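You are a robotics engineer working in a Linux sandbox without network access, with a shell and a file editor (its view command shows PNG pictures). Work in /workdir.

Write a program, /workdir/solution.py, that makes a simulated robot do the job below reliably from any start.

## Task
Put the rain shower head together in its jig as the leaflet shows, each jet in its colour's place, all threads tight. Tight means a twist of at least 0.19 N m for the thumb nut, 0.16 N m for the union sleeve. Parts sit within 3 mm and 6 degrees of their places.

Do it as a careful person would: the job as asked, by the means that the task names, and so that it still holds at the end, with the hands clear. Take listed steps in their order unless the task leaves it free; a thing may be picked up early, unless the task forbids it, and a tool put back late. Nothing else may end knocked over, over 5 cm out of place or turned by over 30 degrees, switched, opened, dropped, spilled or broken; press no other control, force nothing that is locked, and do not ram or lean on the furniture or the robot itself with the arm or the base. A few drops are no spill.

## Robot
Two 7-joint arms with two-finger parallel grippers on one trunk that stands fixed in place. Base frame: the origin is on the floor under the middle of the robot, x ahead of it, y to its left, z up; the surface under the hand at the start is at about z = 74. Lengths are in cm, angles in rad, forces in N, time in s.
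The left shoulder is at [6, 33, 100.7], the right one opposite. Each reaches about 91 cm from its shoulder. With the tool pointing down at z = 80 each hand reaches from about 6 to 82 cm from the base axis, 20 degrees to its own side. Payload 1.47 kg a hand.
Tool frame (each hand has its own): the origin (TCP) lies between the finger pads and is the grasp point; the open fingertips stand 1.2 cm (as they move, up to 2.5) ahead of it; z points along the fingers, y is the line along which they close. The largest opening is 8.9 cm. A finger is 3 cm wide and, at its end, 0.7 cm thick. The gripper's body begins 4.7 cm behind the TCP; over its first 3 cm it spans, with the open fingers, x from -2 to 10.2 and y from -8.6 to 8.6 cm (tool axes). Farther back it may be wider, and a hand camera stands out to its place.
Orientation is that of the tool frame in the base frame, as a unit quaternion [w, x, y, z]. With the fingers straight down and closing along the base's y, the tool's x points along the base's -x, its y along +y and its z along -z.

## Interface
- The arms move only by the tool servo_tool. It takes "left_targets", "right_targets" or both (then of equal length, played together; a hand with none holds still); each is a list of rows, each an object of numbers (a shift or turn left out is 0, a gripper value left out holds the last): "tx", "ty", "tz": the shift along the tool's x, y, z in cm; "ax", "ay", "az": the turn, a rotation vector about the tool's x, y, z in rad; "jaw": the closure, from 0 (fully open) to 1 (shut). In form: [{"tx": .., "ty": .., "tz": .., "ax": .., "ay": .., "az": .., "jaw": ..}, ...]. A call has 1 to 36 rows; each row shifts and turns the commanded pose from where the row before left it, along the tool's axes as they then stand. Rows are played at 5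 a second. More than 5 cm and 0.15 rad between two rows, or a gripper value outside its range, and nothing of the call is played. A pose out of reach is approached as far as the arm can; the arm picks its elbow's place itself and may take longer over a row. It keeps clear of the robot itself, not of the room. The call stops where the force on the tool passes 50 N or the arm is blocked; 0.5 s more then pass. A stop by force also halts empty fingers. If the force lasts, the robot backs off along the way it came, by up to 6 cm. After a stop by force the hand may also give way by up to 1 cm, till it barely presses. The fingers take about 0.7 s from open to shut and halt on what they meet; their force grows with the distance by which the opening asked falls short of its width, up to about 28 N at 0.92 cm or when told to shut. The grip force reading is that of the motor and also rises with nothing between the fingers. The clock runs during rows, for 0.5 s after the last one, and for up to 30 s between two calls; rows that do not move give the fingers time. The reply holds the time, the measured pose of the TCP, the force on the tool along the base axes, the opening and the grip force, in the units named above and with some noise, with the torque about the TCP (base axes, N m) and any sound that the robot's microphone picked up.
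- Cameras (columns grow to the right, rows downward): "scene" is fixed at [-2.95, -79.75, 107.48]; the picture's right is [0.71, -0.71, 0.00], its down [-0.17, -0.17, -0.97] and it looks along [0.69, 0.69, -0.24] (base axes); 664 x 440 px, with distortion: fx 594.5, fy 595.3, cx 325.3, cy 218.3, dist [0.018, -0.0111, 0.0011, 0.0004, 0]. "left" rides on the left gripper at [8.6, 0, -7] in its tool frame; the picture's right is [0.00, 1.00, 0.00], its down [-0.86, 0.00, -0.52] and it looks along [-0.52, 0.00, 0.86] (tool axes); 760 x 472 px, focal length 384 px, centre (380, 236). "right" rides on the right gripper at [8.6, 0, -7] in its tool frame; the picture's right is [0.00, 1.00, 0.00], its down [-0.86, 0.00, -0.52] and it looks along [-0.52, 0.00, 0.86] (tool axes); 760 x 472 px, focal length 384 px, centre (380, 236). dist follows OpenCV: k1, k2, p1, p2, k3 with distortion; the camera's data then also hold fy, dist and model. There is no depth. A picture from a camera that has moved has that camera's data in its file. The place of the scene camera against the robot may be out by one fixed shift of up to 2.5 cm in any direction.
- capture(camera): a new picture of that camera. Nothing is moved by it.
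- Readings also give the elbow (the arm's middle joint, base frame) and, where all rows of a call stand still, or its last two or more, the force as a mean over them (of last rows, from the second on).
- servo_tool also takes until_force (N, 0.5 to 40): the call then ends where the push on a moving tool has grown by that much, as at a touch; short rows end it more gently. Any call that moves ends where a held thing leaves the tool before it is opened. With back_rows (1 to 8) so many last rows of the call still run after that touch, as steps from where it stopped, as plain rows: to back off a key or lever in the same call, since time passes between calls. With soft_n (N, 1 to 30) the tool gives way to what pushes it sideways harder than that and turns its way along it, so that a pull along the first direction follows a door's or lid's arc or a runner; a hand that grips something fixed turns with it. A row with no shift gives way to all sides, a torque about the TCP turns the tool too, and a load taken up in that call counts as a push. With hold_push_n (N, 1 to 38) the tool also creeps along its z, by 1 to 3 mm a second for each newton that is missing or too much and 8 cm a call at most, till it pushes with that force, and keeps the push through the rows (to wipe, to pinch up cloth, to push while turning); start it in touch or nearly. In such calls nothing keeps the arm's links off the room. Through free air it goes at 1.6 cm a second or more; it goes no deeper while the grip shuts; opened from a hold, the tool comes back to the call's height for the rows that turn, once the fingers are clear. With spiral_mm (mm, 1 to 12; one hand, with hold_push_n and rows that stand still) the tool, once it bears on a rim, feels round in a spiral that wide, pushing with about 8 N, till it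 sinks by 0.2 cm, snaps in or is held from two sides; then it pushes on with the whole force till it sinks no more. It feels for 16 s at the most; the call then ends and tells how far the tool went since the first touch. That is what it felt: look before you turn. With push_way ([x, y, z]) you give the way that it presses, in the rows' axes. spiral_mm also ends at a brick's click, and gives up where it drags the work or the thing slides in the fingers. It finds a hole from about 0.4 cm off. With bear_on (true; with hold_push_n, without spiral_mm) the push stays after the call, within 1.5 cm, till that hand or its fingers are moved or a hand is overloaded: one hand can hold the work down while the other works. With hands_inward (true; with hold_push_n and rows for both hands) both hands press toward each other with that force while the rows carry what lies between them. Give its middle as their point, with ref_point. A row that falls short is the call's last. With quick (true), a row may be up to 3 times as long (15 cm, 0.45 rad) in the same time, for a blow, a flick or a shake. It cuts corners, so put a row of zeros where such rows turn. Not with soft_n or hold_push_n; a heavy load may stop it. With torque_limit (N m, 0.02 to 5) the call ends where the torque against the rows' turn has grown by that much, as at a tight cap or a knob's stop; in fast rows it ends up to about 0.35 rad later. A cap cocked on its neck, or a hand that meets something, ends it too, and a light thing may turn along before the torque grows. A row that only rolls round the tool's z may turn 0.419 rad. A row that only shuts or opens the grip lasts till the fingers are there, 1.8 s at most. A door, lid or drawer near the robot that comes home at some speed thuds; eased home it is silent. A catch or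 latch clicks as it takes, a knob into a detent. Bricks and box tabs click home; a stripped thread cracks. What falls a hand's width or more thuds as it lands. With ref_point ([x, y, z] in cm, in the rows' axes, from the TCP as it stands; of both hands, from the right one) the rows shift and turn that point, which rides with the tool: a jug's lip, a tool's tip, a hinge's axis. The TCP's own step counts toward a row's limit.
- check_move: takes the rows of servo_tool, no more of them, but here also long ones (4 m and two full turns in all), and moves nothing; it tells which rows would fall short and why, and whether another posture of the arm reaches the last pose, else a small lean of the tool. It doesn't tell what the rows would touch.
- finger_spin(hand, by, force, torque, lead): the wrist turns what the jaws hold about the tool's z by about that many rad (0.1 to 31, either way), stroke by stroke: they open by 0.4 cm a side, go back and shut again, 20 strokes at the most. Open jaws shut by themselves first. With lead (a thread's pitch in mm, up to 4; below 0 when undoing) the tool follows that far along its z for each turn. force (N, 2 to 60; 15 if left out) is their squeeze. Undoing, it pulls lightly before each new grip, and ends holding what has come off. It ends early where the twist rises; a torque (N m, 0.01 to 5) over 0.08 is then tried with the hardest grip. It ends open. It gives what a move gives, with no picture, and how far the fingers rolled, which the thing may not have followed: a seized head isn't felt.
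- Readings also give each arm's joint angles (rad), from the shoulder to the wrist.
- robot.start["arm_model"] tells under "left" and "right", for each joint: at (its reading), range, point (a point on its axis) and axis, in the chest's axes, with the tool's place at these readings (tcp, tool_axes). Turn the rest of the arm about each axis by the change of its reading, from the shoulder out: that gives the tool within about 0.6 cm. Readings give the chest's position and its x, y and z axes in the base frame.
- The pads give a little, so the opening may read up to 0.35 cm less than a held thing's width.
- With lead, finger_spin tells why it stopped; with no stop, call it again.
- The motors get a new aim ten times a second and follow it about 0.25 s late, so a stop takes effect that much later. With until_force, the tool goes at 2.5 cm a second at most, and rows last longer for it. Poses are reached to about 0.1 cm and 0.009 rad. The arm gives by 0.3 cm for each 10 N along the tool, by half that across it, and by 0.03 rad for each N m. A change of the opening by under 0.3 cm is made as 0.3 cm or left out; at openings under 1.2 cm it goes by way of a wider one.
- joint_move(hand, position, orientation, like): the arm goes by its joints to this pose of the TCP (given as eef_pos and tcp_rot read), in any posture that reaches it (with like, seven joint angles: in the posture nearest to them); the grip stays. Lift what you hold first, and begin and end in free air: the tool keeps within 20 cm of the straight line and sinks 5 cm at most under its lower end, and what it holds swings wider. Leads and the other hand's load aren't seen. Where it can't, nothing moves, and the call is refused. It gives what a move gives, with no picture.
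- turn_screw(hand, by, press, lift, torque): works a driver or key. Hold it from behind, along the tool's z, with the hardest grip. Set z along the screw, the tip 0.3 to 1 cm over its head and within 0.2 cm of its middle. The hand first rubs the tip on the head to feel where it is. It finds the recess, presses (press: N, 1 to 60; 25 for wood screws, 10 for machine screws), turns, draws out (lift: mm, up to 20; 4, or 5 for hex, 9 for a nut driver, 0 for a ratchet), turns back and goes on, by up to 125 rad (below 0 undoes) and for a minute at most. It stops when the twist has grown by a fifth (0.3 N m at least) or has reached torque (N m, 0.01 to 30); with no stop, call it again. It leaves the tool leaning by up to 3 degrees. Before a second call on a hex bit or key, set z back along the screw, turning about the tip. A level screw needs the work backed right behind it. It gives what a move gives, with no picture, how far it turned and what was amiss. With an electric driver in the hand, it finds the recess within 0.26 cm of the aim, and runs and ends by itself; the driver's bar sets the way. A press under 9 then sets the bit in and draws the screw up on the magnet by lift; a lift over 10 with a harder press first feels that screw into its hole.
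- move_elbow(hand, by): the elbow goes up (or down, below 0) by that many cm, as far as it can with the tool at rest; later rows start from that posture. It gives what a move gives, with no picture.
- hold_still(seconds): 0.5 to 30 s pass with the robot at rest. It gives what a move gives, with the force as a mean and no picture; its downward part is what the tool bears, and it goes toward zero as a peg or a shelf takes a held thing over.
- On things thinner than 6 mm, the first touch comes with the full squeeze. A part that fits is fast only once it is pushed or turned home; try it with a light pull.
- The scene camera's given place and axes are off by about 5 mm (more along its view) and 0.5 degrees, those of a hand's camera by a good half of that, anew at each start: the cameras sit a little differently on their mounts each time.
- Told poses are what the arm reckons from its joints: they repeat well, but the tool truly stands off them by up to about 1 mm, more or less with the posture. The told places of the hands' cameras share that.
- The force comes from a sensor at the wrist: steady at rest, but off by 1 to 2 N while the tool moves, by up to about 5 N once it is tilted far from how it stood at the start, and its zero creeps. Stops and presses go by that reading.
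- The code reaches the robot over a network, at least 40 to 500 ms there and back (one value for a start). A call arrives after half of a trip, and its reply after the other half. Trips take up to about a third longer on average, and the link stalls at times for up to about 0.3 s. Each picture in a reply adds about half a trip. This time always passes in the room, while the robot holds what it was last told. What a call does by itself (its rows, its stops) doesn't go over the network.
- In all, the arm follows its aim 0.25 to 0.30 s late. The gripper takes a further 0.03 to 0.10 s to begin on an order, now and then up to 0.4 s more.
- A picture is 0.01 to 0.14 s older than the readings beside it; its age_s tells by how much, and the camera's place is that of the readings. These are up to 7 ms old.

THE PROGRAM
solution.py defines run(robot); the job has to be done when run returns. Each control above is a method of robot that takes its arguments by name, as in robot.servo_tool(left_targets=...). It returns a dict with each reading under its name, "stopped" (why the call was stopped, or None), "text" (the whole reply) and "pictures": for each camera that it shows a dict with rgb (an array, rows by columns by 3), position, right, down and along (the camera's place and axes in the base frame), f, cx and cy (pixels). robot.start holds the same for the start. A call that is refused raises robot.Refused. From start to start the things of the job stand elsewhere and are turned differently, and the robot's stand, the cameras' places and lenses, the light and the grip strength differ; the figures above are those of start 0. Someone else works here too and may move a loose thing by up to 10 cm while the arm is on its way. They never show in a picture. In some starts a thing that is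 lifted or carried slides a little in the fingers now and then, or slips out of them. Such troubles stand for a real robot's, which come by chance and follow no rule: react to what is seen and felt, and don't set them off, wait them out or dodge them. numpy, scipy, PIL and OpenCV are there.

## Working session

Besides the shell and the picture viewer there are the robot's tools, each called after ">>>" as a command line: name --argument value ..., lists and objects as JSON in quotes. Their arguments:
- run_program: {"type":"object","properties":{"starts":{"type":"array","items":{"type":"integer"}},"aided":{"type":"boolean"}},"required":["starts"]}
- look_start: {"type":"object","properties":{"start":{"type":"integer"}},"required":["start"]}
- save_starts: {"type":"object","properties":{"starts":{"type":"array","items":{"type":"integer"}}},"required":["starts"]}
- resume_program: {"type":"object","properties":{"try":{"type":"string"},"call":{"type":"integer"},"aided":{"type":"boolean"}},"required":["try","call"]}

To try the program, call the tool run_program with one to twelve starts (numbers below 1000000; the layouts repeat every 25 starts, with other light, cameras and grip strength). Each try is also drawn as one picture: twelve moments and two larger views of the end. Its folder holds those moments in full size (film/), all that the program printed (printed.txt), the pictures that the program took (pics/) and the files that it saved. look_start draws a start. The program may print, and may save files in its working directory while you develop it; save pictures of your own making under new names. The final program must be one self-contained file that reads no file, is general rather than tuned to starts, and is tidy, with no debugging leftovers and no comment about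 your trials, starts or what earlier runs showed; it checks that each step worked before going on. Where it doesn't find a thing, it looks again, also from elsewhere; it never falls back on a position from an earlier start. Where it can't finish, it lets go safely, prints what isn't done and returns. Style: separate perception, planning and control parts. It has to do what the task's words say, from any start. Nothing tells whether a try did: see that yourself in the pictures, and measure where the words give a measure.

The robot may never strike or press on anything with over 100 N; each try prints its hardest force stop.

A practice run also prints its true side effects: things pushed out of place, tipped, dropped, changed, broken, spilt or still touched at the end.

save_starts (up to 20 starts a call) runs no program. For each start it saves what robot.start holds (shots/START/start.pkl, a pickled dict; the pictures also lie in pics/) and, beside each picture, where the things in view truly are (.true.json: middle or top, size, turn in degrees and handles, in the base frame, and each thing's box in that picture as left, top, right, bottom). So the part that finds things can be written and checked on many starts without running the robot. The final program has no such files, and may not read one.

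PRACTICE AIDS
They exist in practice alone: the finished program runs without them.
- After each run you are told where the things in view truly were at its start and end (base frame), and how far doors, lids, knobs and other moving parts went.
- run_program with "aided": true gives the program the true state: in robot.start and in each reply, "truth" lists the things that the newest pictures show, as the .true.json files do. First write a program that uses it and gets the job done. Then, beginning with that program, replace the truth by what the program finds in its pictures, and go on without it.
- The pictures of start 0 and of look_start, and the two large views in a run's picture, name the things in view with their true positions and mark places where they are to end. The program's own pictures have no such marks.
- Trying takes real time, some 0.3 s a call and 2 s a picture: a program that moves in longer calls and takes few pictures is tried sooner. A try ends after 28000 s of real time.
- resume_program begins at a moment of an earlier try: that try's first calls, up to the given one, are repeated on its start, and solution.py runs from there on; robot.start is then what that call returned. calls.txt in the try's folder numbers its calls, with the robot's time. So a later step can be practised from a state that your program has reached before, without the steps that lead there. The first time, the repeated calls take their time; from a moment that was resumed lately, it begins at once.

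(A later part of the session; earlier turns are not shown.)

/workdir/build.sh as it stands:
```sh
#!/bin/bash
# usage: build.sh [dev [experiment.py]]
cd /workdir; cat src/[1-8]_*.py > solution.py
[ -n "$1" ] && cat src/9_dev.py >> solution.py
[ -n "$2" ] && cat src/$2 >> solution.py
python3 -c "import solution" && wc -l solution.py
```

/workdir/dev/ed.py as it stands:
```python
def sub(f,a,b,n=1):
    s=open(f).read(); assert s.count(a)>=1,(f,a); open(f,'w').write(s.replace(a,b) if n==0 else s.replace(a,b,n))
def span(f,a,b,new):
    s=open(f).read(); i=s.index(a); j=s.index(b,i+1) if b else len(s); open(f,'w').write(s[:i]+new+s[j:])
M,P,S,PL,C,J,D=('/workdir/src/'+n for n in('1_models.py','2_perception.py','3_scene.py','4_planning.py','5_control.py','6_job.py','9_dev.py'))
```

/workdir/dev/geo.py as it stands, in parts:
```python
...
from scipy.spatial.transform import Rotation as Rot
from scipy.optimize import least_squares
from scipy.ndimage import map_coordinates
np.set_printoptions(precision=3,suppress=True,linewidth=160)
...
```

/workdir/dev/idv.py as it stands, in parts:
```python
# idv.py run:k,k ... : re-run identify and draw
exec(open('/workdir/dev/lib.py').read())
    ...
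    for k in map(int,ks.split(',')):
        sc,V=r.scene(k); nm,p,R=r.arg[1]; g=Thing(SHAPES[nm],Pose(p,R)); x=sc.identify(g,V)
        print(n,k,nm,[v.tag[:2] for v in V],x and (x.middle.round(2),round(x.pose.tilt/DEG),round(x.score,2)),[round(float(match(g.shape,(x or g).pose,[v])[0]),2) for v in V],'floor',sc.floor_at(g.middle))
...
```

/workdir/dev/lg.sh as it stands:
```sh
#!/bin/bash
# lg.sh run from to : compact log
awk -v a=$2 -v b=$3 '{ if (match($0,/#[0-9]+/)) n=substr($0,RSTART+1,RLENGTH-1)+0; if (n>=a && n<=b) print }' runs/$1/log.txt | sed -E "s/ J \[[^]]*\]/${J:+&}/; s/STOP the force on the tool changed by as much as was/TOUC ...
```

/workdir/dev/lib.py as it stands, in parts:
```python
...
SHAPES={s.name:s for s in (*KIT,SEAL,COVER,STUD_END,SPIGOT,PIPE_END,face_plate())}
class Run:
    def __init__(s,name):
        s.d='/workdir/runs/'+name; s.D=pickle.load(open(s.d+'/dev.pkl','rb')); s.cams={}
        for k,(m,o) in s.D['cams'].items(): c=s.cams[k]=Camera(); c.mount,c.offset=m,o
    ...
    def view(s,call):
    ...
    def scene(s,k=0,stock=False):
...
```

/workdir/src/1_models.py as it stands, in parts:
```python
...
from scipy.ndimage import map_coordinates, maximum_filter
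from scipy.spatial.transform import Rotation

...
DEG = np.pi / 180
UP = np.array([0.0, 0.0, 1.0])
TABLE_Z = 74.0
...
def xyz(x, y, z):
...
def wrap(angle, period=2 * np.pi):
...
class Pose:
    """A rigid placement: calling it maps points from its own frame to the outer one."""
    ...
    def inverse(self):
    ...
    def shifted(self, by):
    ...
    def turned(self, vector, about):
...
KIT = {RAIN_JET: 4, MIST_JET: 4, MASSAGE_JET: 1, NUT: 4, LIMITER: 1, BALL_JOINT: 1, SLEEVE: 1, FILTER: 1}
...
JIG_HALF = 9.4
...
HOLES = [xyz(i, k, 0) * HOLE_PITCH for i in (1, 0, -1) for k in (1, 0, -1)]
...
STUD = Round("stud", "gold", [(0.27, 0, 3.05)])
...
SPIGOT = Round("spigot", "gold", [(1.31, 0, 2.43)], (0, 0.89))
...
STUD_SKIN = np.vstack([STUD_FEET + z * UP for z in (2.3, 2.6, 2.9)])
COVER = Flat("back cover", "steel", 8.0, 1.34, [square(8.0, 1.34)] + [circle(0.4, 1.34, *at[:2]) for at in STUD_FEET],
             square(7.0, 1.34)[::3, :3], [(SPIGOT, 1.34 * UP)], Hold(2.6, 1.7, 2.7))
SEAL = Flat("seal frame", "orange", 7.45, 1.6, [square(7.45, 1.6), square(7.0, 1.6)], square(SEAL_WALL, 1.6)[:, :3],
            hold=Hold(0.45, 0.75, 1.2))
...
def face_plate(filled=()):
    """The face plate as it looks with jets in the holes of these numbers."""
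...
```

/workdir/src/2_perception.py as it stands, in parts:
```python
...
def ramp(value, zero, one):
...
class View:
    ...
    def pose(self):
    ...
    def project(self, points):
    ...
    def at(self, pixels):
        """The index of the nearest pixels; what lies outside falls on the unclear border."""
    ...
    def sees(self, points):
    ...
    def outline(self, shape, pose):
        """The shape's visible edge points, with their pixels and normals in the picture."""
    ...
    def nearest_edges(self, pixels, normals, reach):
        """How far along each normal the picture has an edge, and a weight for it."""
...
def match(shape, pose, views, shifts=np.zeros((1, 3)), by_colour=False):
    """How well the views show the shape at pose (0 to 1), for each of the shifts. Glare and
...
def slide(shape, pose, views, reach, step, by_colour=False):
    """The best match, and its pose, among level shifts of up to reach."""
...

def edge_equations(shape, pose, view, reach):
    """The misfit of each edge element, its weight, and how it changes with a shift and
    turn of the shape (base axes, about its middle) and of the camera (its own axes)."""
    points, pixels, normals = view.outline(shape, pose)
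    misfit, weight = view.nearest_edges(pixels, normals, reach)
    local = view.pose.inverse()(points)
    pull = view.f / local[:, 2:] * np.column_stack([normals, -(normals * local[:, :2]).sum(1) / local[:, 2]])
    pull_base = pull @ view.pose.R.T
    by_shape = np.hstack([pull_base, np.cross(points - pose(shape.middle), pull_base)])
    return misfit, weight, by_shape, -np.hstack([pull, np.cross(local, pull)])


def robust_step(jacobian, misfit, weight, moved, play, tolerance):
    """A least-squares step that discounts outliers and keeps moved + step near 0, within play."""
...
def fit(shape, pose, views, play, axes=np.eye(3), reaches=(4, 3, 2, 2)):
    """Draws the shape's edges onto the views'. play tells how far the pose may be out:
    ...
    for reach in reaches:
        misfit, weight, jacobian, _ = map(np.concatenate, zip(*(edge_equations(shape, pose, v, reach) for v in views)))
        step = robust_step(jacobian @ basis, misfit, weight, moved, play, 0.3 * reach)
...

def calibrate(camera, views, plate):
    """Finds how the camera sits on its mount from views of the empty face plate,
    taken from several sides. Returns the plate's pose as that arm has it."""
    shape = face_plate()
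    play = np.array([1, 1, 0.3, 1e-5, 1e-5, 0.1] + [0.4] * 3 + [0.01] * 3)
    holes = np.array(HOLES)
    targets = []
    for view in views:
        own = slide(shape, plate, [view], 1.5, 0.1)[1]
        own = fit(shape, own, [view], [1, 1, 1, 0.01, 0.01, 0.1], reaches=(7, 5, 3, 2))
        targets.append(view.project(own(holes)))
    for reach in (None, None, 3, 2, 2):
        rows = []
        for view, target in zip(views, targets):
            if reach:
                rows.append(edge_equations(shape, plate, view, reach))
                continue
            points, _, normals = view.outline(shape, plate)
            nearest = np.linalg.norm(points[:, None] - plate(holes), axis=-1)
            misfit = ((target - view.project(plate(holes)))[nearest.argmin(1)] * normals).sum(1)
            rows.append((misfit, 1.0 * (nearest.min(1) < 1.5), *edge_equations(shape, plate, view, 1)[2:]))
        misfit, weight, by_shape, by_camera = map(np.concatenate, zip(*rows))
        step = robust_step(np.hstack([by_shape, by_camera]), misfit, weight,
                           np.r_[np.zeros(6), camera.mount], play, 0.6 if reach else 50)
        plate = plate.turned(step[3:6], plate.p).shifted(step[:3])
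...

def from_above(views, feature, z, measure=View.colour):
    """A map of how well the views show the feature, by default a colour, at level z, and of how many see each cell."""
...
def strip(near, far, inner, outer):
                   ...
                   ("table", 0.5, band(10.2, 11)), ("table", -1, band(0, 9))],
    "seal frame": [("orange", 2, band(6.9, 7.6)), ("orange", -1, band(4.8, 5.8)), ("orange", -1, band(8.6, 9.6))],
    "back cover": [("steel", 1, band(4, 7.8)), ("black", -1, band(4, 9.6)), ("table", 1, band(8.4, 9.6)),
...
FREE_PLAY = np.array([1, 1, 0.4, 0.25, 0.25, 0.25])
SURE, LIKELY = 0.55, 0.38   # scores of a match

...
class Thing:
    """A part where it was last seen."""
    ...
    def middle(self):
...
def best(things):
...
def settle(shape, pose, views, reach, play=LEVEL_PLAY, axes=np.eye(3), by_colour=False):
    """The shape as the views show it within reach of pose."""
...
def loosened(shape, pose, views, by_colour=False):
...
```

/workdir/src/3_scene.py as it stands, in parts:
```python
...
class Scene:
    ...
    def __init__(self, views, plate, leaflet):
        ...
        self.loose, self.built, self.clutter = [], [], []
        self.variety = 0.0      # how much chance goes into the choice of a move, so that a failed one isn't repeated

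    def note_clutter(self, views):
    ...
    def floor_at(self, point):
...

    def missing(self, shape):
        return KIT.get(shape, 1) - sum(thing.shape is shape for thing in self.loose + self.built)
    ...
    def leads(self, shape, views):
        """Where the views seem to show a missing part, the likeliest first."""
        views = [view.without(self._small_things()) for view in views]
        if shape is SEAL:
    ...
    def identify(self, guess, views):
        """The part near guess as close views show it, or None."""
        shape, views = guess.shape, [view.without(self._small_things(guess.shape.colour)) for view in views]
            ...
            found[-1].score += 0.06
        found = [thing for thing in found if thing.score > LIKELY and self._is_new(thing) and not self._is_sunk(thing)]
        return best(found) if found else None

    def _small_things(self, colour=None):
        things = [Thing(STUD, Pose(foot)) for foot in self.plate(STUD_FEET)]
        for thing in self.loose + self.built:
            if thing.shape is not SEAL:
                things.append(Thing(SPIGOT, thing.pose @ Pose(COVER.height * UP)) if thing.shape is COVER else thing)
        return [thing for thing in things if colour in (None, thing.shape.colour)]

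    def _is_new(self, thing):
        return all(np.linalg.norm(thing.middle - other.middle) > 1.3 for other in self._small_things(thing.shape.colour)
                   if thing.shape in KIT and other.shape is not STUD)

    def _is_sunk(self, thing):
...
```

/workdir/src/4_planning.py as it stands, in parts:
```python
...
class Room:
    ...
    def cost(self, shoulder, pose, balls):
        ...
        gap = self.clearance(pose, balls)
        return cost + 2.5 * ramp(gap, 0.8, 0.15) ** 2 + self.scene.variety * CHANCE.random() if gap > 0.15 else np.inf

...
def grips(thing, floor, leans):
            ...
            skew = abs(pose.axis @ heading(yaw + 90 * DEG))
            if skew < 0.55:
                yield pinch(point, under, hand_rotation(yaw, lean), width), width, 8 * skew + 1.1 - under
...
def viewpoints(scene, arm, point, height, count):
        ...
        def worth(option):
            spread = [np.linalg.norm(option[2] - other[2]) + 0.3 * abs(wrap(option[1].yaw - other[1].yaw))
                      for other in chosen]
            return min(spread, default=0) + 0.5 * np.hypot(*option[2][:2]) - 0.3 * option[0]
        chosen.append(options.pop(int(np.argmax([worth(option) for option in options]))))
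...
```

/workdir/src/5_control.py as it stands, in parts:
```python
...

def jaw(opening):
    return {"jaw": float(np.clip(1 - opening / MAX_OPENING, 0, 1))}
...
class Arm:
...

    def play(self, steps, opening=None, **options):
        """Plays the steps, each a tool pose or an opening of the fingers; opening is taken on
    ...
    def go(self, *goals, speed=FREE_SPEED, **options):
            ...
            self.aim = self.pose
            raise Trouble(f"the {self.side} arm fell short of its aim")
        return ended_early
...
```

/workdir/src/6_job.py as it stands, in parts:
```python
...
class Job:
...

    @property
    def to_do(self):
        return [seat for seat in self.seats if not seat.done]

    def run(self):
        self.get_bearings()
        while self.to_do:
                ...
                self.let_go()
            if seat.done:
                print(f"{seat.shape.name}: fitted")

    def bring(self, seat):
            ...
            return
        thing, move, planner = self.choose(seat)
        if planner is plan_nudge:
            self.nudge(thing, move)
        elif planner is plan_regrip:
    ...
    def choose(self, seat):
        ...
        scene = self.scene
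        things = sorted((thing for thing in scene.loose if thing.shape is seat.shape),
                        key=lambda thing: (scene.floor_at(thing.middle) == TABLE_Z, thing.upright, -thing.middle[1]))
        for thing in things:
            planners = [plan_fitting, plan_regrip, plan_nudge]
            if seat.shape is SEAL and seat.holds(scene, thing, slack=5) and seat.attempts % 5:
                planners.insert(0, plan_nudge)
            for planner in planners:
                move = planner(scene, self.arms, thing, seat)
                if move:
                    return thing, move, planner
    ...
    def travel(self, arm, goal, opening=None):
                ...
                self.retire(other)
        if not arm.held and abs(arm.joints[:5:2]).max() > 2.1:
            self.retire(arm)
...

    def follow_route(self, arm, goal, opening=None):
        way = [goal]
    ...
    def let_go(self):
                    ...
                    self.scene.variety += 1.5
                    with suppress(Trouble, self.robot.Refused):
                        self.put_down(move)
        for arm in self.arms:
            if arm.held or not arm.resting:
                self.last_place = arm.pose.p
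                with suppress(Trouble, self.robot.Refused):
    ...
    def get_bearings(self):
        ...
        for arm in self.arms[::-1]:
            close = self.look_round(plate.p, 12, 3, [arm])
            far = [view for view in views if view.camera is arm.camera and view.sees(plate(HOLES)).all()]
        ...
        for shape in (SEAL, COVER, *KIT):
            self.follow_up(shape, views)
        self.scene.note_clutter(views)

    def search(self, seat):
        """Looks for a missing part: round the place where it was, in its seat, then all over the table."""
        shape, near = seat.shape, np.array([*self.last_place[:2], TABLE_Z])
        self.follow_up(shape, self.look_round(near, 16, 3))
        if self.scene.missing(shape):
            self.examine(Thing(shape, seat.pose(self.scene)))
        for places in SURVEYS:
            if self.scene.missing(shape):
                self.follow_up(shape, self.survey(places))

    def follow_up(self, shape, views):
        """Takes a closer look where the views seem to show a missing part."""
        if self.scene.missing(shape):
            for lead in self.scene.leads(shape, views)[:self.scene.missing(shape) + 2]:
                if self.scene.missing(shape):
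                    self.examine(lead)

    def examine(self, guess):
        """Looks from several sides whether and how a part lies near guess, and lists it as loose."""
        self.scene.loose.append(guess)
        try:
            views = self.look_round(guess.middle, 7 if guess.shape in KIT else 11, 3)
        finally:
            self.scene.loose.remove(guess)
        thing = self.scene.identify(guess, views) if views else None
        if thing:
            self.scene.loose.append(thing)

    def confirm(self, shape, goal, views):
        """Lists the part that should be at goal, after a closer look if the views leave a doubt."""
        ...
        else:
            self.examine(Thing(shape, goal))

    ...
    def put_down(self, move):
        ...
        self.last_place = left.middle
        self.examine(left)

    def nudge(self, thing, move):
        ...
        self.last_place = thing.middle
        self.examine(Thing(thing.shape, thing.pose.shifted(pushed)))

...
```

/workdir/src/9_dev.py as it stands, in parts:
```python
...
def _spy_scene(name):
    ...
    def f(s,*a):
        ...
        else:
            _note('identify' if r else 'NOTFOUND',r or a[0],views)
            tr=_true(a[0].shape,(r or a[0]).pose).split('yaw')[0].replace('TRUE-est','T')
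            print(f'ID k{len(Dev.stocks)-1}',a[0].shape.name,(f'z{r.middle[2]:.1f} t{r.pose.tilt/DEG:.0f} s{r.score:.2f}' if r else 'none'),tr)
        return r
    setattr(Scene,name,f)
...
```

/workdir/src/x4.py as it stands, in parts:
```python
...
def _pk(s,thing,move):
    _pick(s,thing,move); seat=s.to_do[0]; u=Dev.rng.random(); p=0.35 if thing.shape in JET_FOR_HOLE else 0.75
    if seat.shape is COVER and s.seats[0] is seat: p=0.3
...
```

```bash
cd /workdir; J=1 W=330 dev/lg.sh 020_start115 263 267 | grep -v SEE| tail -4; W=200 dev/lg.sh 020_start115 282 285;  J=1 W=330 dev/lg.sh 020_start111 799 800;  W=200 dev/lg.sh 020_start110 825 831 | tail -5; W=200 dev/lg.sh 020_start103 50 60 | grep SEE; W=200 dev/lg.sh 020_start110 251 270 | cut -c1-150 | tail -17; grep -c "out of reach" runs/020*/log.txt
```

```text
 #264 610.4 pick l n2 [54.03 20.55 77.76] [-15 10] F [0.3 0. 1.1] Tz -0.01 w 1.56 13.9 J [0.9 0.9 -1. 1.7 -2.1 -0.9 2.3] 
 #266 614.2 insert/travel l n15 [61.79 7.94 83.82] [-26 10] F [0.1 -0.3 0.2] Tz 0.0 w 1.56 13.4 J [0.6 1.3 -1.1 0.5 -2.1 -1.4 2.9] ['left hand out of reach, approached as far as the arm can: row 10 (row 10: the arm is stretched; short by 2.4 cm and 0.035 rad)']
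massage jet: the left arm fell short of its aim
 #267 617.4 put_down/travel l n11 [51.88 24.11 79.44] [0 9] F [0.5 0.1 0.3] Tz -0.01 w 1.56 13.8 J [1. 0.9 -1.2 1.9 -2.1 -0.9 2.5] 
 #282 655.5 let_go r n1 [56.38 16.53 81.92] [120 45] F [-0.3 -0.1 -0.1] Tz -0.01 w 1.0 0.1 
 #283 657.1 let_go r n3 [56.33 16.52 86.88] [120 45] F [-0.2 -0.1 -0.1] Tz 0.0 w 1.0 0.1 
 #284 662.7 let_go r n22 [58.79 -55.94 90.09] [-20 0] F [0. -0.9 0.1] Tz 0.03 w 1.0 0.1 
 PLAN fitting l [0 10] [-30 10] c0.9
 #285 664.1 travel/retire l n3 [58.21 53.93 89.53] [17 1] F [0.3 -0.2 0.2] Tz 0.0 w 0.0 22.9 ['left hand out of reach, approached as far as the arm can: row 1 (row 1: joint 6 at its end (1 is at the s
massage jet: its seat can't be made out
 PLAN fitting l [0 10] [-30 10] c0.9
 #799 1593.1 travel/retire r n7 [58.96 -56.03 89.96] [-20 0] F [-0.4 -0.4 0.2] Tz -0.01 w 0.0 21.9 J [-1.2 0.7 1.1 1.7 -0.7 1.2 0.3] 
 #800 1593.9 travel/retire l n3 [58.29 54.04 90.25] [23 1] F [1. 0.9 -0.7] Tz 0.01 w 0.0 23.1 J [-0.5 1.3 1.1 0.4 2.1 -1.7 -2.9] ['left hand out of reach, approached as far as the arm can: row 1 (row 1: joint 6 at its end (1 is at the shoulder); short by 1.1 cm and 0.017 rad)']
rain jet: the left arm fell short of its aim
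 #828 1828.8 travel/retire r n5 [58.31 -51.84 89.39] [-6 -1] F [0. 0.3 -0.4] Tz -0.01 w 0.0 22.3 ['right hand out of reach, approached as far as the arm can: row 1 (row 1: joint 6 at its end (1 is at 
 #829 1831.4 examine/travel r n16 [61.48 -17.12 87.68] [-19 24] F [0.2 0.2 -0.3] Tz -0.03 w 0.0 22.1 ['right hand out of reach, approached as far as the arm can: row 8 (row 8: joint 7 at its end (1 is
 #830 1833.7 examine/travel r n9 [65.78 2.63 86.54] [27 30] F [0.1 -0.1 0.] Tz -0.02 w 0.0 22.1 ['right hand out of reach, approached as far as the arm can: row 7 (row 7: the arm is stretched; short b
 #831 1835.1 examine/travel r n7 [65.94 2.59 86.47] [31 30] F [0.1 0.2 -0.2] Tz -0.04 w 0.0 21.8 ['right hand out of reach, approached as far as the arm can: row 2 (row 2: the arm is stretched; short 
ball joint: the flow limiter has left its seat
 SEE #53 pick inhand[-0.34 -0.20 7.17] back cover [63.64 25.42 73.95] tilt 0.0 yaw -6.4 score 0.89 d [-0.01 0.01 -0.01] TRUE-est [-0.14 0.18 1.28] tilt 0 yaw 84.0
 SEE #57 pick inhand[-0.15 -0.11 2.23] back cover [63.64 25.42 73.93] tilt 0.0 yaw -6.4 score 0.88 d [0.00 0.00 -0.02] TRUE-est [-0.14 0.19 1.30] tilt 0 yaw 84.0
 SEE #60 slid back cover [62.35 1.75 80.55] score 0.25 d [0.35 -0.09 0.00] TRUE-est [-0.55 0.26 0.98] tilt 0 yaw 90.0
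 SEE #256 pick thumb nut [54.27 -6.13 74.44] tilt 3.4 yaw 0.0 score 0.72 d [0.06 -0.25 -0.00] 
 #257 587.8 pick l n11 {uf=5} [54.30 -6.21 77.93] [-90 0] F [0. 0. -0.3] Tz 0.01 w 4.08 0.0 
 #258 589.3 pick l n4 {uf=5} [54.24 -6.26 77.22] [-90 0] F [0.2 0. -0.1] Tz 0.01 w 4.08 0.0 
 #259 590.9 pick l n2 [54.24 -6.26 77.25] [-90 0] F [0. 0.1 0.3] Tz 0.01 w 2.49 27.9 
 SEE #260 pick thumb nut [54.18 -6.30 74.44] tilt 3.3 yaw 0.1 score 0.57 d [-0.01 -0.17 -0.00] 
 #261 595.0 insert/travel l n15 [63.11 14.08 83.17] [-15 3] F [0.2 -0.2 -0.3] Tz 0.01 w 2.49 28.0 
 #262 595.9 insert l n1 [63.11 14.07 83.18] [-15 3] F [0.2 -0.2 -0.4] Tz 0.02 w 2.49 27.8 
 SEE #263 slid thumb nut [63.24 14.03 80.40] tilt 0.0 yaw 74.9 score 0.64 d [-0.03 0.01 -0.00] TRUE-est [14.95 -0.73 -3.55] tilt 0 yaw 174.0
 SEE #263 insert/locate stud end [65.55 13.49 77.00] score 0.57 d [0.27 -0.01 -0.00] 
 #264 598.3 insert l n7 [65.35 13.54 81.48] [-15 4] F [0.1 -0.4 -0.4] Tz 0.01 w 2.49 28.0 
 #265 599.3 insert l n1 [65.39 13.53 81.14] [-15 4] F [0.5 -0.2 -0.2] Tz 0.01 w 2.49 28.2 
 #266 601.4 insert l n13 {uf=3} [65.45 13.56 80.74] [-15 4] F [2.9 -0.6 -3.4] Tz 0.01 w 2.32 28.1 TOUCH 
 #267 603.1 insert l n5 {push=4, soft_n=1} [65.47 13.53 80.74] [-15 4] F [0. -0.1 4.] Tz 0.02 w 2.32 28.1 
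 #268 604.8 insert/travel l n5 [62.96 14.10 82.95] [-15 3] F [0.3 -0.1 -0.6] Tz 0.01 w 2.32 27.4 
 #269 605.8 insert l n1 [62.97 14.09 82.93] [-15 3] F [0.2 -0.3 -0.4] Tz 0.01 w 2.32 27.9 
 SEE #270 slid thumb nut [63.29 13.98 80.14] tilt 0.2 yaw 74.9 score 0.54 d [0.14 -0.04 0.01] TRUE-est [14.91 -0.58 -3.29] tilt 0 yaw 174.0
thumb nut: it has slid in the fingers
runs/020_start103/log.txt:0
runs/020_start109/log.txt:0
runs/020_start110/log.txt:17
runs/020_start111/log.txt:26
runs/020_start112/log.txt:0
runs/020_start113/log.txt:0
runs/020_start114/log.txt:0
runs/020_start115/log.txt:4
```

```bash
cd /workdir; cat >> dev/lib.py <<'E'
class A:
    def __init__(s,side): s.side=side; s.sign=1 if side=='left' else -1; s.shoulder=np.array([6,33.*s.sign,100.7])
arms=[A('right'),A('left')]
def ang(p,a): return np.round(hand_angles(p,a.shoulder)[:2]/DEG).astype(int).tolist()
E
cat > /tmp/b4.py <<'E'
exec(open('/workdir/dev/lib.py').read())
r=Run('020_start110'); sc,V=r.scene(0); a=arms[0]; room=Room(sc); b=hand_balls(0); pt=sc.plate.p
for lean in (-18,0,15,30,45):
    P=[sighting(Pose(pt+12*UP,hand_rotation(y,lean*DEG)),pt,.15) for y in YAWS[::2]]
    print(lean,np.array([room.cost(a.shoulder,p,b) for p in P]),np.array([reach_cost(a.shoulder,p) for p in P]))
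E
python3 /tmp/b4.py
```

```text
-18 [inf inf inf inf inf inf inf inf inf inf inf inf] [inf inf inf inf inf inf inf inf inf inf inf inf]
0 [inf inf inf inf inf inf inf inf inf inf inf inf] [inf inf inf inf inf inf inf inf inf inf inf inf]
15 [ inf  inf  inf  inf  inf  inf 1.7  0.64 1.4   inf  inf  inf] [ inf  inf  inf  inf  inf  inf 0.75 0.18 0.54  inf  inf  inf]
30 [ inf  inf  inf  inf  inf  inf 0.24 0.09 0.08 1.49  inf  inf] [ inf  inf  inf  inf  inf 1.52 0.24 0.09 0.08 0.73  inf  inf]
45 [ inf  inf  inf  inf  inf 1.01 0.24 0.05 0.05 0.27  inf  inf] [ inf  inf  inf  inf  inf 0.71 0.24 0.05 0.05 0.21  inf  inf]
```

```bash
cd /workdir; cat > /tmp/b5.py <<'E'
exec(open('/workdir/dev/lib.py').read())
src=open('/workdir/src/2_perception.py').read(); src=src[src.index('def calibrate'):src.index('def from_above')]
import re
res={}
for n in sorted(os.listdir('/workdir/runs')):
    if n[:3] not in('020',): continue
    r=Run(n); sc,V=r.scene(0); plate=sc.plate
    ids=[]
    for k,s in enumerate(r.D['stocks']):
        if s[8]=='identify' and len(s[1])==3:
            T=[t for t in r.truth[s[1][-1][0]] if t['name']==s[9][0] and t['tilt']==0 and np.linalg.norm(t['centre']-s[9][1])<2.5 and s[9][0]!='back cover']
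            if T and len(ids)<7: ids.append((SHAPES[s[9][0]],np.array(T[0]['centre']),s[9][2] if s[9][0]=='seal frame' else np.eye(3),[r.view(t[0]) for t in s[1]]))
    cl={side:[r.view(t[0]) for t in r.tags if t[1]==side and max(v.tag[0] for v in V)<t[0]<=r.D['stocks'][0][0]]+[v for v in V if v.tag[1]==side and v.sees(plate(HOLES)).all()] for side in r.cams}
    for pz,pm in ((0.3,0.4),(0.02,0.08),(0.006,0.03)):
        exec(re.sub(r'play = np.array.*',f'play = np.array([1, 1, {pz}, 1e-5, 1e-5, 0.1] + [{pm}] * 3 + [0.01] * 3)',src).replace('np.r_[np.zeros(6), camera.mount]','np.r_[0,0,plate.p[2]-74.95,0,0,0,camera.mount]'))
        for side,c in r.cams.items():
            c.mount=np.zeros(6); c.offset=np.zeros(3); own=calibrate(c,cl[side],plate); c.offset=plate.p-own.p
        out=[]
        for sh,c,R,vs in ids:
            x=loosened(sh,settle(sh,Pose(c-sh.middle,R),vs,0.8).pose,vs); out.append((vs[0].tag[1][0],x.score,(x.middle-c)[2]))
        print(n[-3:],pz,'dz',np.array([c.offset[2] for c in r.cams.values()]),*[f"{s} {np.mean([o[1:] for o in out if o[0]==s],axis=0)}" for s in 'rl' if any(o[0]==s for o in out)])
E
python3 /tmp/b5.py
```

```text
103 0.3 dz [-0.01 -0.1 ] r [ 0.76 -0.05] l [ 0.84 -0.08]
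103 0.02 dz [-0.01 -0.01] r [ 0.76 -0.04] l [ 0.84 -0.1 ]
103 0.006 dz [-0.  0.] r [ 0.76 -0.02] l [ 0.82 -0.09]
109 0.3 dz [ 0.11 -0.13] r [ 0.73 -0.  ] l [ 0.8  -0.07]
109 0.02 dz [ 0.03 -0.07] r [ 0.72 -0.  ] l [ 0.81 -0.05]
109 0.006 dz [ 0.01 -0.01] r [ 0.71 -0.06] l [0.71 0.02]
110 0.3 dz [ 0.17 -0.14] r [0.71 0.18] l [ 0.84 -0.1 ]
110 0.02 dz [ 0.02 -0.06] r [0.77 0.03] l [ 0.82 -0.06]
110 0.006 dz [ 0.01 -0.01] r [ 0.72 -0.02] l [0.8  0.05]
111 0.3 dz [-0.   -0.27] l [0.72 0.04]
111 0.02 dz [-0.   -0.03] l [ 0.75 -0.  ]
111 0.006 dz [-0.   -0.01] l [0.74 0.04]
112 0.3 dz [-0.   -0.18] r [ 0.93 -0.06] l [0.86 0.03]
112 0.02 dz [ 0.   -0.01] r [ 0.95 -0.05] l [ 0.87 -0.03]
112 0.006 dz [0. 0.] r [ 0.89 -0.08] l [ 0.74 -0.16]
113 0.3 dz [-0.08 -0.15]
113 0.02 dz [-0.   -0.06]
113 0.006 dz [-0. -0.]
114 0.3 dz [-0.05 -0.12] r [ 0.8  -0.11]
114 0.02 dz [-0.03 -0.06] r [ 0.8 -0.1]
114 0.006 dz [-0.01 -0.01] r [ 0.81 -0.1 ]
115 0.3 dz [ 0.  -0.1] r [ 0.88 -0.03] l [ 0.85 -0.04]
115 0.02 dz [ 0.   -0.05] r [ 0.88 -0.02] l [ 0.84 -0.04]
115 0.006 dz [ 0.   -0.01] r [ 0.87 -0.  ] l [ 0.76 -0.09]
```

```bash
cd /workdir; python3 - <<'E'
exec(open('/workdir/dev/ed.py').read())
span(P,'def calibrate','def from_above','''def calibrate(camera, views, plate):
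    """Finds how the camera sits on its mount from views of the empty face plate,
    taken from several sides. Returns the plate's pose as that arm has it."""
    shape, marks = face_plate(), np.vstack([HOLES, STUD_SKIN[-4:]])
    play = np.array([1, 1, 0.1, 0.1] + [0.3] * 3 + [0.01] * 3)
    seen = [fit(shape, slide(shape, plate, [view], 1.5, 0.1)[1], [view], [1, 1, 1, 0.01, 0.01, 0.1], reaches=(7, 5, 3, 2))
            for view in views]
    targets = [view.project(pose(marks)) for view, pose in zip(views, seen)]

    def placed(values):
        camera.mount = values[4:]
        return plate.turned(values[3] * UP, plate.p).shifted(values[:3])

    def misfit(values):
        points = placed(values)(marks)
        return np.r_[np.ravel([view.project(points) - target for view, target in zip(views, targets)]) / 2, values / play]

    return placed(least_squares(misfit, 0 * play, x_scale=play, loss="soft_l1").x)


''')
sub(M,'from scipy.spatial','from scipy.optimize import least_squares\nfrom scipy.spatial')
s=open('/tmp/b5.py').read()
import re
s=s.replace("for pz,pm in ((0.3,0.4),(0.02,0.08),(0.006,0.03))","for pz,pm in ((0.3,0.3),(0.1,0.3),(0.04,0.3))")
s=re.sub(r"        exec\(re.sub.*\n","        exec(src.replace('1, 1, 0.1, 0.1]',f'1, 1, {pz}, 0.1]'))\n",s)
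open('/tmp/b5.py','w').write(s)
E
python3 /tmp/b5.py
```

```text
103 0.3 dz [-0.01 -0.06] r [ 0.76 -0.04] l [ 0.84 -0.08]
103 0.1 dz [-0.01 -0.03] r [ 0.76 -0.04] l [ 0.85 -0.09]
103 0.04 dz [-0.01 -0.01] r [ 0.76 -0.04] l [ 0.85 -0.09]
109 0.3 dz [ 0.09 -0.12] r [0.72 0.  ] l [ 0.79 -0.08]
109 0.1 dz [ 0.05 -0.11] r [0.71 0.01] l [ 0.79 -0.07]
109 0.04 dz [ 0.01 -0.07] r [0.71 0.01] l [ 0.8  -0.06]
110 0.3 dz [ 0.21 -0.13] r [0.51 0.07] l [ 0.83 -0.09]
110 0.1 dz [ 0.03 -0.11] r [0.77 0.03] l [ 0.83 -0.08]
110 0.04 dz [ 0.   -0.06] r [ 0.78 -0.01] l [ 0.83 -0.07]
111 0.3 dz [-0.   -0.25] l [0.74 0.01]
111 0.1 dz [-0.   -0.24] l [0.74 0.02]
111 0.04 dz [-0.  -0.2] l [0.74 0.03]
112 0.3 dz [-0.   -0.18] r [ 0.93 -0.05] l [0.87 0.02]
112 0.1 dz [-0.   -0.16] r [ 0.93 -0.05] l [0.87 0.03]
112 0.04 dz [-0.   -0.12] r [ 0.93 -0.05] l [0.86 0.03]
113 0.3 dz [-0.07 -0.15]
113 0.1 dz [-0.01 -0.12]
113 0.04 dz [-0.   -0.08]
114 0.3 dz [-0.05 -0.12] r [ 0.8  -0.11]
114 0.1 dz [-0.04 -0.11] r [ 0.8 -0.1]
114 0.04 dz [-0.02 -0.07] r [ 0.8 -0.1]
115 0.3 dz [ 0.01 -0.09] r [ 0.88 -0.03] l [ 0.85 -0.04]
115 0.1 dz [ 0.   -0.08] r [ 0.88 -0.03] l [ 0.85 -0.04]
115 0.04 dz [ 0.   -0.05] r [ 0.88 -0.03] l [ 0.84 -0.04]
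```

```bash
cd /workdir; python3 - <<'E'
exec(open('/workdir/dev/ed.py').read())
sub(P,'[1, 1, 0.1, 0.1] + [0.3]','[1, 1, 0.06, 0.1] + [0.3]')
sub(P,"""        misfit, weight, jacobian, _ = map(""","""        misfit, weight, jacobian = map(""")
span(P,'def edge_equations','def robust_step','''def edge_equations(shape, pose, view, reach):
    """The misfit of each edge element, its weight, and how it changes with a shift of the shape
    and a turn about its middle."""
    points, pixels, normals = view.outline(shape, pose)
    misfit, weight = view.nearest_edges(pixels, normals, reach)
    local = view.pose.inverse()(points)
    pull = view.f / local[:, 2:] * np.column_stack([normals, -(normals * local[:, :2]).sum(1) / local[:, 2]])
    pull = pull @ view.pose.R.T
    return misfit, weight, np.hstack([pull, np.cross(points - pose(shape.middle), pull)])


''')
sub(P,'SURE, LIKELY = 0.55, 0.38   # scores of a match','CERTAIN, SURE, LIKELY = 0.62, 0.55, 0.38    # scores of a match')
sub(PL,'''            spread = [np.linalg.norm(option[2] - other[2]) + 0.3 * abs(wrap(option[1].yaw - other[1].yaw))
''','''            spread = [np.linalg.norm(option[2] - other[2]) + 0.3 * abs(wrap(option[1].yaw - other[1].yaw))
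                      + 0.6 * abs(option[1].R[2, 0] - other[1].R[2, 0])
''')
sub(PL,"if skew < 0.55:","if skew * max(shape.height, 2) < 1.05:")
sub(PL,'''        return cost + 2.5 * ramp(gap, 0.8, 0.15) ** 2 + self.scene.variety * CHANCE.random() if gap > 0.15 else np.inf''',
'''        cost += 3 * sum(np.linalg.norm(pose.p - other.p) < 3 and np.linalg.norm(pose.R - other.R) < 0.3
                        for other in self.scene.tried)
        return cost + 2.5 * ramp(gap, 0.8, 0.15) ** 2 + self.scene.variety * CHANCE.random() if gap > 0.15 else np.inf''')
sub(S,"""        self.variety = 0.0      # how much chance goes into the choice of a move, so that a failed one isn't repeated
""","""        self.tried = []         # tool poses of moves that failed
        self.variety = 0.0      # how much chance goes into the choice of a move
""")
sub(S,'''        for thing in self.loose + self.built:
            if thing.shape is not SEAL:
                things.append(Thing(SPIGOT, thing.pose @ Pose(COVER.height * UP)) if thing.shape is COVER else thing)
        return [thing for thing in things if colour in (None, thing.shape.colour)]''','''        things += [Thing(SPIGOT, thing.pose @ Pose(COVER.height * UP)) if thing.shape is COVER else thing
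                   for thing in self.loose + self.built
                   if thing.pose(thing.shape.height * UP)[2] > self.floor_at(thing.middle) - 0.2]
        return [thing for thing in things if colour in (None, thing.shape.colour)]''')
sub(S,'_small_things','_open_things',0)
sub(S,"if thing.shape in KIT and other.shape is not STUD)","if thing.shape in KIT and other.shape in (*KIT, SPIGOT))")
sub(C,'''def jaw(opening)''','''class OutOfReach(Trouble):
    """The arm, in the posture that it has, didn't get to its aim."""


def jaw(opening)''')
sub(C,'raise Trouble(f"the {self.side} arm fell short','raise OutOfReach(f"the {self.side} arm fell short')
sub(C,'''    def play(self''','''    @property
    def wound_up(self):
        """Whether the joints have drifted so far that the arm no longer has its full reach."""
        return bool((abs(self.joints[:5:2]) > [2.1, 2.1, 1.75]).any())

    def play(self''')
span(J,'        if not arm.held and abs(arm.joints','    def follow_route','''        with suppress(OutOfReach):
            if not arm.wound_up:
                self.follow_route(arm, goal, opening)
            if not arm.wound_up:
                return
        self.retire(arm)
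        self.follow_route(arm, goal, opening)

    def retire(self, arm):
        with suppress(OutOfReach):
            self.follow_route(arm, arm.rest)
        arm.unwind()

''')
sub(J,'''                with suppress(Trouble, self.robot.Refused):
                    self.follow_route(arm, arm.rest)
                with suppress(self.robot.Refused):
                    arm.unwind()
''','''                with suppress(Trouble, self.robot.Refused):
                    self.retire(arm)
''')
span(J,'    def search(self','    def confirm','''    def search(self, seat):
        """Looks for a missing part: round the place where it was, in its seat, then all over the table."""
        def leads():
            yield from self.scene.leads(seat.shape, self.look_round(xyz(*self.last_place[:2], TABLE_Z), 16, 3))[:3]
            yield Thing(seat.shape, seat.pose(self.scene))
            for places in SURVEYS:
                yield from self.scene.leads(seat.shape, self.survey(places))[:3]
        self.examine(leads())

    def examine(self, guesses):
        """Looks at one guess after the other from several sides till it is certain of a part,
        and lists the likeliest as loose."""
        found = []
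        for guess in guesses:
            self.scene.loose.append(guess)
            try:
                views = self.look_round(guess.middle, 7 if guess.shape in KIT else 11, 3)
            finally:
                self.scene.loose.remove(guess)
            found += self.scene.identify(guess, views) if views else []
            if found and best(found).score > CERTAIN:
                break
        if found:
            self.scene.loose.append(best(found))

''')
sub(J,'''            self.follow_up(shape, views)
''','''            for _ in range(self.scene.missing(shape)):
                self.examine(self.scene.leads(shape, views)[:3])
''')
sub(J,'self.examine(Thing(shape, goal))','self.examine([Thing(shape, goal)])')
sub(J,'self.examine(left)','self.examine([left])')
sub(J,'self.examine(Thing(thing.shape, thing.pose.shifted(pushed)))','self.examine([Thing(thing.shape, thing.pose.shifted(pushed))])')
sub(J,'self.look_round(plate.p, 12, 3, [arm])','self.look_round(plate.p, 12, 4, [arm])')
sub(S,'"""The part near guess as close views show it, or None."""','"""The poses in which close views may show the part near guess."""')
sub(S,'''        found = [thing for thing in found if thing.score > LIKELY and self._is_new(thing) and not self._is_sunk(thing)]
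        return best(found) if found else None''','''        return [thing for thing in found if thing.score > LIKELY and self._is_new(thing) and not self._is_sunk(thing)]''')
sub(D,"""        else:
            _note('identify'""","""        else:
            found=r; r=best(r) if r else None
            _note('identify'""")
sub(D,"""else 'none'),tr)
""","""else 'none'),tr); return found
""")
sub('/workdir/dev/idv.py',"x=sc.identify(g,V)","x=sc.identify(g,V); x=best(x) if x else None")
E
grep -n "def bring" -A48 src/6_job.py | head -5; W=170 dev/lg.sh 020_start110 573 607 | grep -v "SEE.*locate" | cut -c1-130 | head -30
```

```text
45:    def bring(self, seat):
46-        """Makes one move with a part for the seat: straight into it, or else to where it is easier to take."""
47-        if self.scene.missing(seat.shape):
48-            self.search(seat)
49-        if self.accept(seat):
 #573 1276.8 inspect/travel r n17 [66.52 -1.76 90.73] [60 45] F [0.3 0.7 -0.2] Tz -0.05 w 0.0 19.8 
 #574 1277.8 inspect r n1 [66.53 -1.76 90.73] [60 45] F [0.2 0.6 -0.3] Tz -0.06 w 0.0 20.2 
 SEE #575 inspect/confirm flow limiter [71.63 7.21 78.62] score 0.87 d [0.01 -0.03 0.00] TRUE-est [0.27 -0.11 -0.12] tilt 0 yaw 13
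 #576 1282.3 pick/travel r n17 [55.54 -8.79 82.19] [-30 -28] F [0.1 0.3 -0.1] Tz 0.0 w 3.0 0.1 
 #577 1283.2 pick r n1 [55.53 -8.82 82.14] [-30 -28] F [0.1 0.4 -0.3] Tz 0.0 w 3.0 0.0 
 SEE #578 pick inhand[2.09 0.04 6.98] ball joint [52.07 -6.82 75.81] tilt 96.8 yaw 72.3 score 0.70 d [0.07 0.04 -0.00] TRUE-est [0
 #579 1286.5 pick r n11 {uf=5} [55.51 -8.87 77.91] [-30 -28] F [0.1 0.3 -0.2] Tz -0.01 w 3.0 0.1 
 #580 1288.1 pick r n4 {uf=5} [55.52 -8.89 77.24] [-31 -28] F [0.4 1. 1.2] Tz 0.0 w 3.0 0.0 
 #581 1289.8 pick r n2 [55.58 -8.94 77.26] [-31 -28] F [-0.2 0.2 2.7] Tz 0.01 w 1.56 28.1 
 SEE #582 pick inhand[-0.43 0.08 2.80] ball joint [51.94 -6.71 75.79] tilt 96.2 yaw 71.2 score 0.45 d [-0.14 0.08 -0.02] TRUE-est 
 #583 1295.3 insert/travel r n22 [63.76 -0.66 86.60] [45 69] F [0.4 0.4 -0.8] Tz -0.05 w 1.56 28.1 
 #584 1296.2 insert r n1 [63.73 -0.64 86.58] [45 69] F [0.3 0.4 -0.9] Tz -0.05 w 1.56 27.8 
 SEE #585 slid ball joint [65.15 0.71 82.60] tilt 0.0 yaw 71.9 score 0.54 d [0.02 0.02 0.06] TRUE-est [0.36 -0.00 -0.45] tilt 3 ya
 #586 1299.5 insert r n11 [70.38 5.87 84.98] [44 69] F [0.4 0.6 -0.8] Tz -0.07 w 1.56 27.9 
 #587 1300.5 insert r n1 [70.37 5.85 84.71] [45 69] F [0.3 0.3 -0.2] Tz -0.03 w 1.56 28.1 
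 #588 1301.4 insert r n1 [70.38 5.84 84.65] [45 69] F [0.1 0.5 -0.7] Tz -0.08 w 1.56 28.2 
 #589 1302.4 insert r n1 [70.36 5.99 84.63] [44 68] F [0.3 0.6 0.] Tz -0.05 w 1.56 27.7 
 #590 1303.9 insert r n13 {uf=3} [70.41 5.95 84.63] [45 68] F [0.2 0.4 0.9] Tz -0.09 w 1.56 27.9 TOUCH 
 #591 1305.7 insert r n5 {push=4, soft_n=1} [70.40 5.96 84.61] [45 69] F [-0.4 -0.1 4.1] Tz -0.08 w 1.56 28.2 
 #592 1307.8 insert/travel r n7 [63.75 -0.67 86.37] [45 68] F [0.5 0.5 -0.8] Tz -0.04 w 1.56 28.0 
 #593 1308.8 insert r n1 [63.78 -0.66 86.36] [45 68] F [0.3 0.6 -0.8] Tz -0.06 w 1.56 28.4 
 SEE #594 slid ball joint [65.10 0.81 82.30] tilt 0.0 yaw 72.3 score 0.56 d [0.02 0.02 0.06] TRUE-est [0.40 -0.01 -0.45] tilt 3 ya
 #595 1312.1 insert r n11 [70.42 5.90 84.84] [44 68] F [0.6 0.4 -0.6] Tz -0.02 w 1.56 27.7 
 #596 1313.0 insert r n1 [70.39 5.93 84.58] [44 68] F [0.4 0.6 -0.3] Tz -0.05 w 1.56 28.2 
 #597 1314.6 insert r n12 {uf=3} [70.38 5.91 84.57] [44 69] F [0.1 0.4 0.7] Tz -0.09 w 1.56 28.2 TOUCH 
 #598 1316.4 insert r n5 {push=4, soft_n=1} [70.37 5.92 84.55] [44 69] F [0.6 -0.2 3.9] Tz -0.09 w 1.56 27.9 
 #599 1333.3 insert r n5 {push=8, spiral_mm=3} [70.19 5.68 84.04] [43 69] F [-0.5 0.8 6.6] Tz -0.03 w 1.56 28.4 
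 #600 1335.6 insert/travel r n8 [63.92 -0.84 86.14] [45 68] F [0.5 0.7 -0.7] Tz -0.08 w 1.56 28.0 
 #601 1336.5 insert r n1 [63.93 -0.84 86.14] [45 68] F [0.4 0.6 -0.5] Tz -0.07 w 1.56 27.5 
 SEE #602 slid ball joint [65.33 0.53 82.12] tilt 0.0 yaw 72.5 score 0.52 d [0.02 0.02 0.06] TRUE-est [0.37 -0.04 -0.37] tilt 2 ya
```

```bash
cd /workdir; python3 - <<'E'
exec(open('/workdir/dev/ed.py').read())
sub(J,'''        thing, move, planner = self.choose(seat)
''','''        thing, move, planner = self.choose(seat)
        self.scene.tried.append(move.pick)
''')
sub(J,'''            if seat.done:
''','''            if seat.done:
                self.scene.tried.clear()
''')
sub(S,"# tool poses of moves that failed","# the grips that have been tried on the part in hand")
span(J,'        things = sorted((thing for thing in scene.loose','            for planner in planners','''        things = sorted((thing for thing in scene.loose if thing.shape is seat.shape),
                        key=lambda thing: (not scene.on_jig(thing), thing.upright, -thing.middle[1]))
        for thing in things:
            planners = [plan_regrip, plan_nudge]
            if not scene.on_jig(thing):
                planners.insert(0, plan_fitting)
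            elif seat.shape is SEAL and seat.holds(scene, thing, slack=5) and seat.attempts % 5:
                planners.reverse()
''')
sub(S,'''    def missing(self''','''    def on_jig(self, thing):
        return abs(self.plate.inverse()(thing.middle)[:2]).max() < JIG_HALF

    def missing(self''')
E
cat > dev/ev.py <<'E'
import sys,glob,re
AB=dict([('thumb nut','nut'),('ball joint','ball'),('union sleeve','slv'),('flow limiter','lim'),('inlet filter','flt'),('back cover','cov'),('seal frame','seal'),(' jet',''),("the fingers don't get hold of it",'NOHOLD'),('it has slid in the fingers','slid'),('it slipped out of the ','SLIP '),(' hand',''),('it is no longer where it was','moved')])
for d in sorted(glob.glob('/workdir/runs/'+sys.argv[1]+'*')):
    out=[];n=0;fit=0;oor=0;bore=[]
    for l in open(d+'/log.txt'):
        l=l.rstrip(); m=re.search(r'#(\d+)',l); n=m.group(1) if m else n
        oor+='out of reach' in l
        if l.startswith(' BORE'): bore.append(l[7:10])
        if l.endswith('fitted'): fit+=1; continue
        if not l or l[0]==' ' or l.startswith('real'): continue
        for a,b in AB.items(): l=l.replace(a,b)
        m=re.match(r'ID (k\d+) (\w+) z(\S+) t(\d+) s(\S+)(?: T \[(.*)\] tilt (\d+))?',l)
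        if m:
            bad=''
            if m.group(6):
                e=[float(x) for x in m.group(6).split()]; e[2]-=1.28*(m.group(2)=='cov')
                if (max(map(abs,e[:2]))>0.9 and m.group(2)!='nut') or (max(map(abs,e[:2]))<0.9 and (abs(e[2])>0.2 or abs(int(m.group(7))-int(m.group(4)))>6)): bad=f' BAD{e}t{m.group(7)}'
            out.append(f'({m.group(1)} z{m.group(3)[1:]} t{m.group(4)} {m.group(5)[1:]}{bad})'); continue
        m=re.match(r'ID (k\d+) (\w+) none',l)
        if m: out.append(f'({m.group(1)} none)'); continue
        if l.startswith('PLAN'): out.append(re.sub(r'\s+',' ',l[5:]).replace('fitting','fit').replace('regrip','rg').replace('[ ','[').replace('] [','>').split(' c')[0]); continue
        if l.startswith('turned'): out.append('T'+l[7:9]+str(bore).replace("'",'').replace(', ',' ')); bore=[]; continue
        out.append(f'#{n} '+re.sub(r'DROP at.*','DROP',l)[:90].replace(':',''))
    print('==',d[-3:].strip('t'),fit,'fitted',f'oor{oor}' if oor else '',' '.join(out))
E
sed -i 's/^SALT=0/SALT=1/; s/p=0.35 if/p=0.3 if/; s/\*\*0.45/**0.33/' src/x4.py; ./build.sh dev x4.py; python3 dev/idv.py 020_start114:11,13,19 020_start103:13
```

```text
2053 solution.py
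020_start114 11 inlet filter [(425, 'right'), (428, 'right'), (431, 'right')] (array([ 91.62, -25.69,  74.86]), 65, 0.47) [0.22, 0.41, 0.58] floor 74.0
020_start114 13 inlet filter [(446, 'right'), (449, 'right'), (452, 'right')] (array([ 84.18, -18.1 ,  74.86]), 67, 0.52) [0.38, 0.51, 0.51] floor 74.0
020_start114 19 inlet filter [(521, 'right'), (524, 'right'), (527, 'right')] (array([ 68.43, -25.38,  74.79]), 65, 0.62) [0.37, 0.6, 0.78] floor 74.0
020_start103 13 union sleeve [(360, 'right'), (363, 'right'), (366, 'right')] (array([59.39, -3.14, 78.67]), 0, 0.7) [0.69, 0.6, 0.64] floor 76.81480128289778
```

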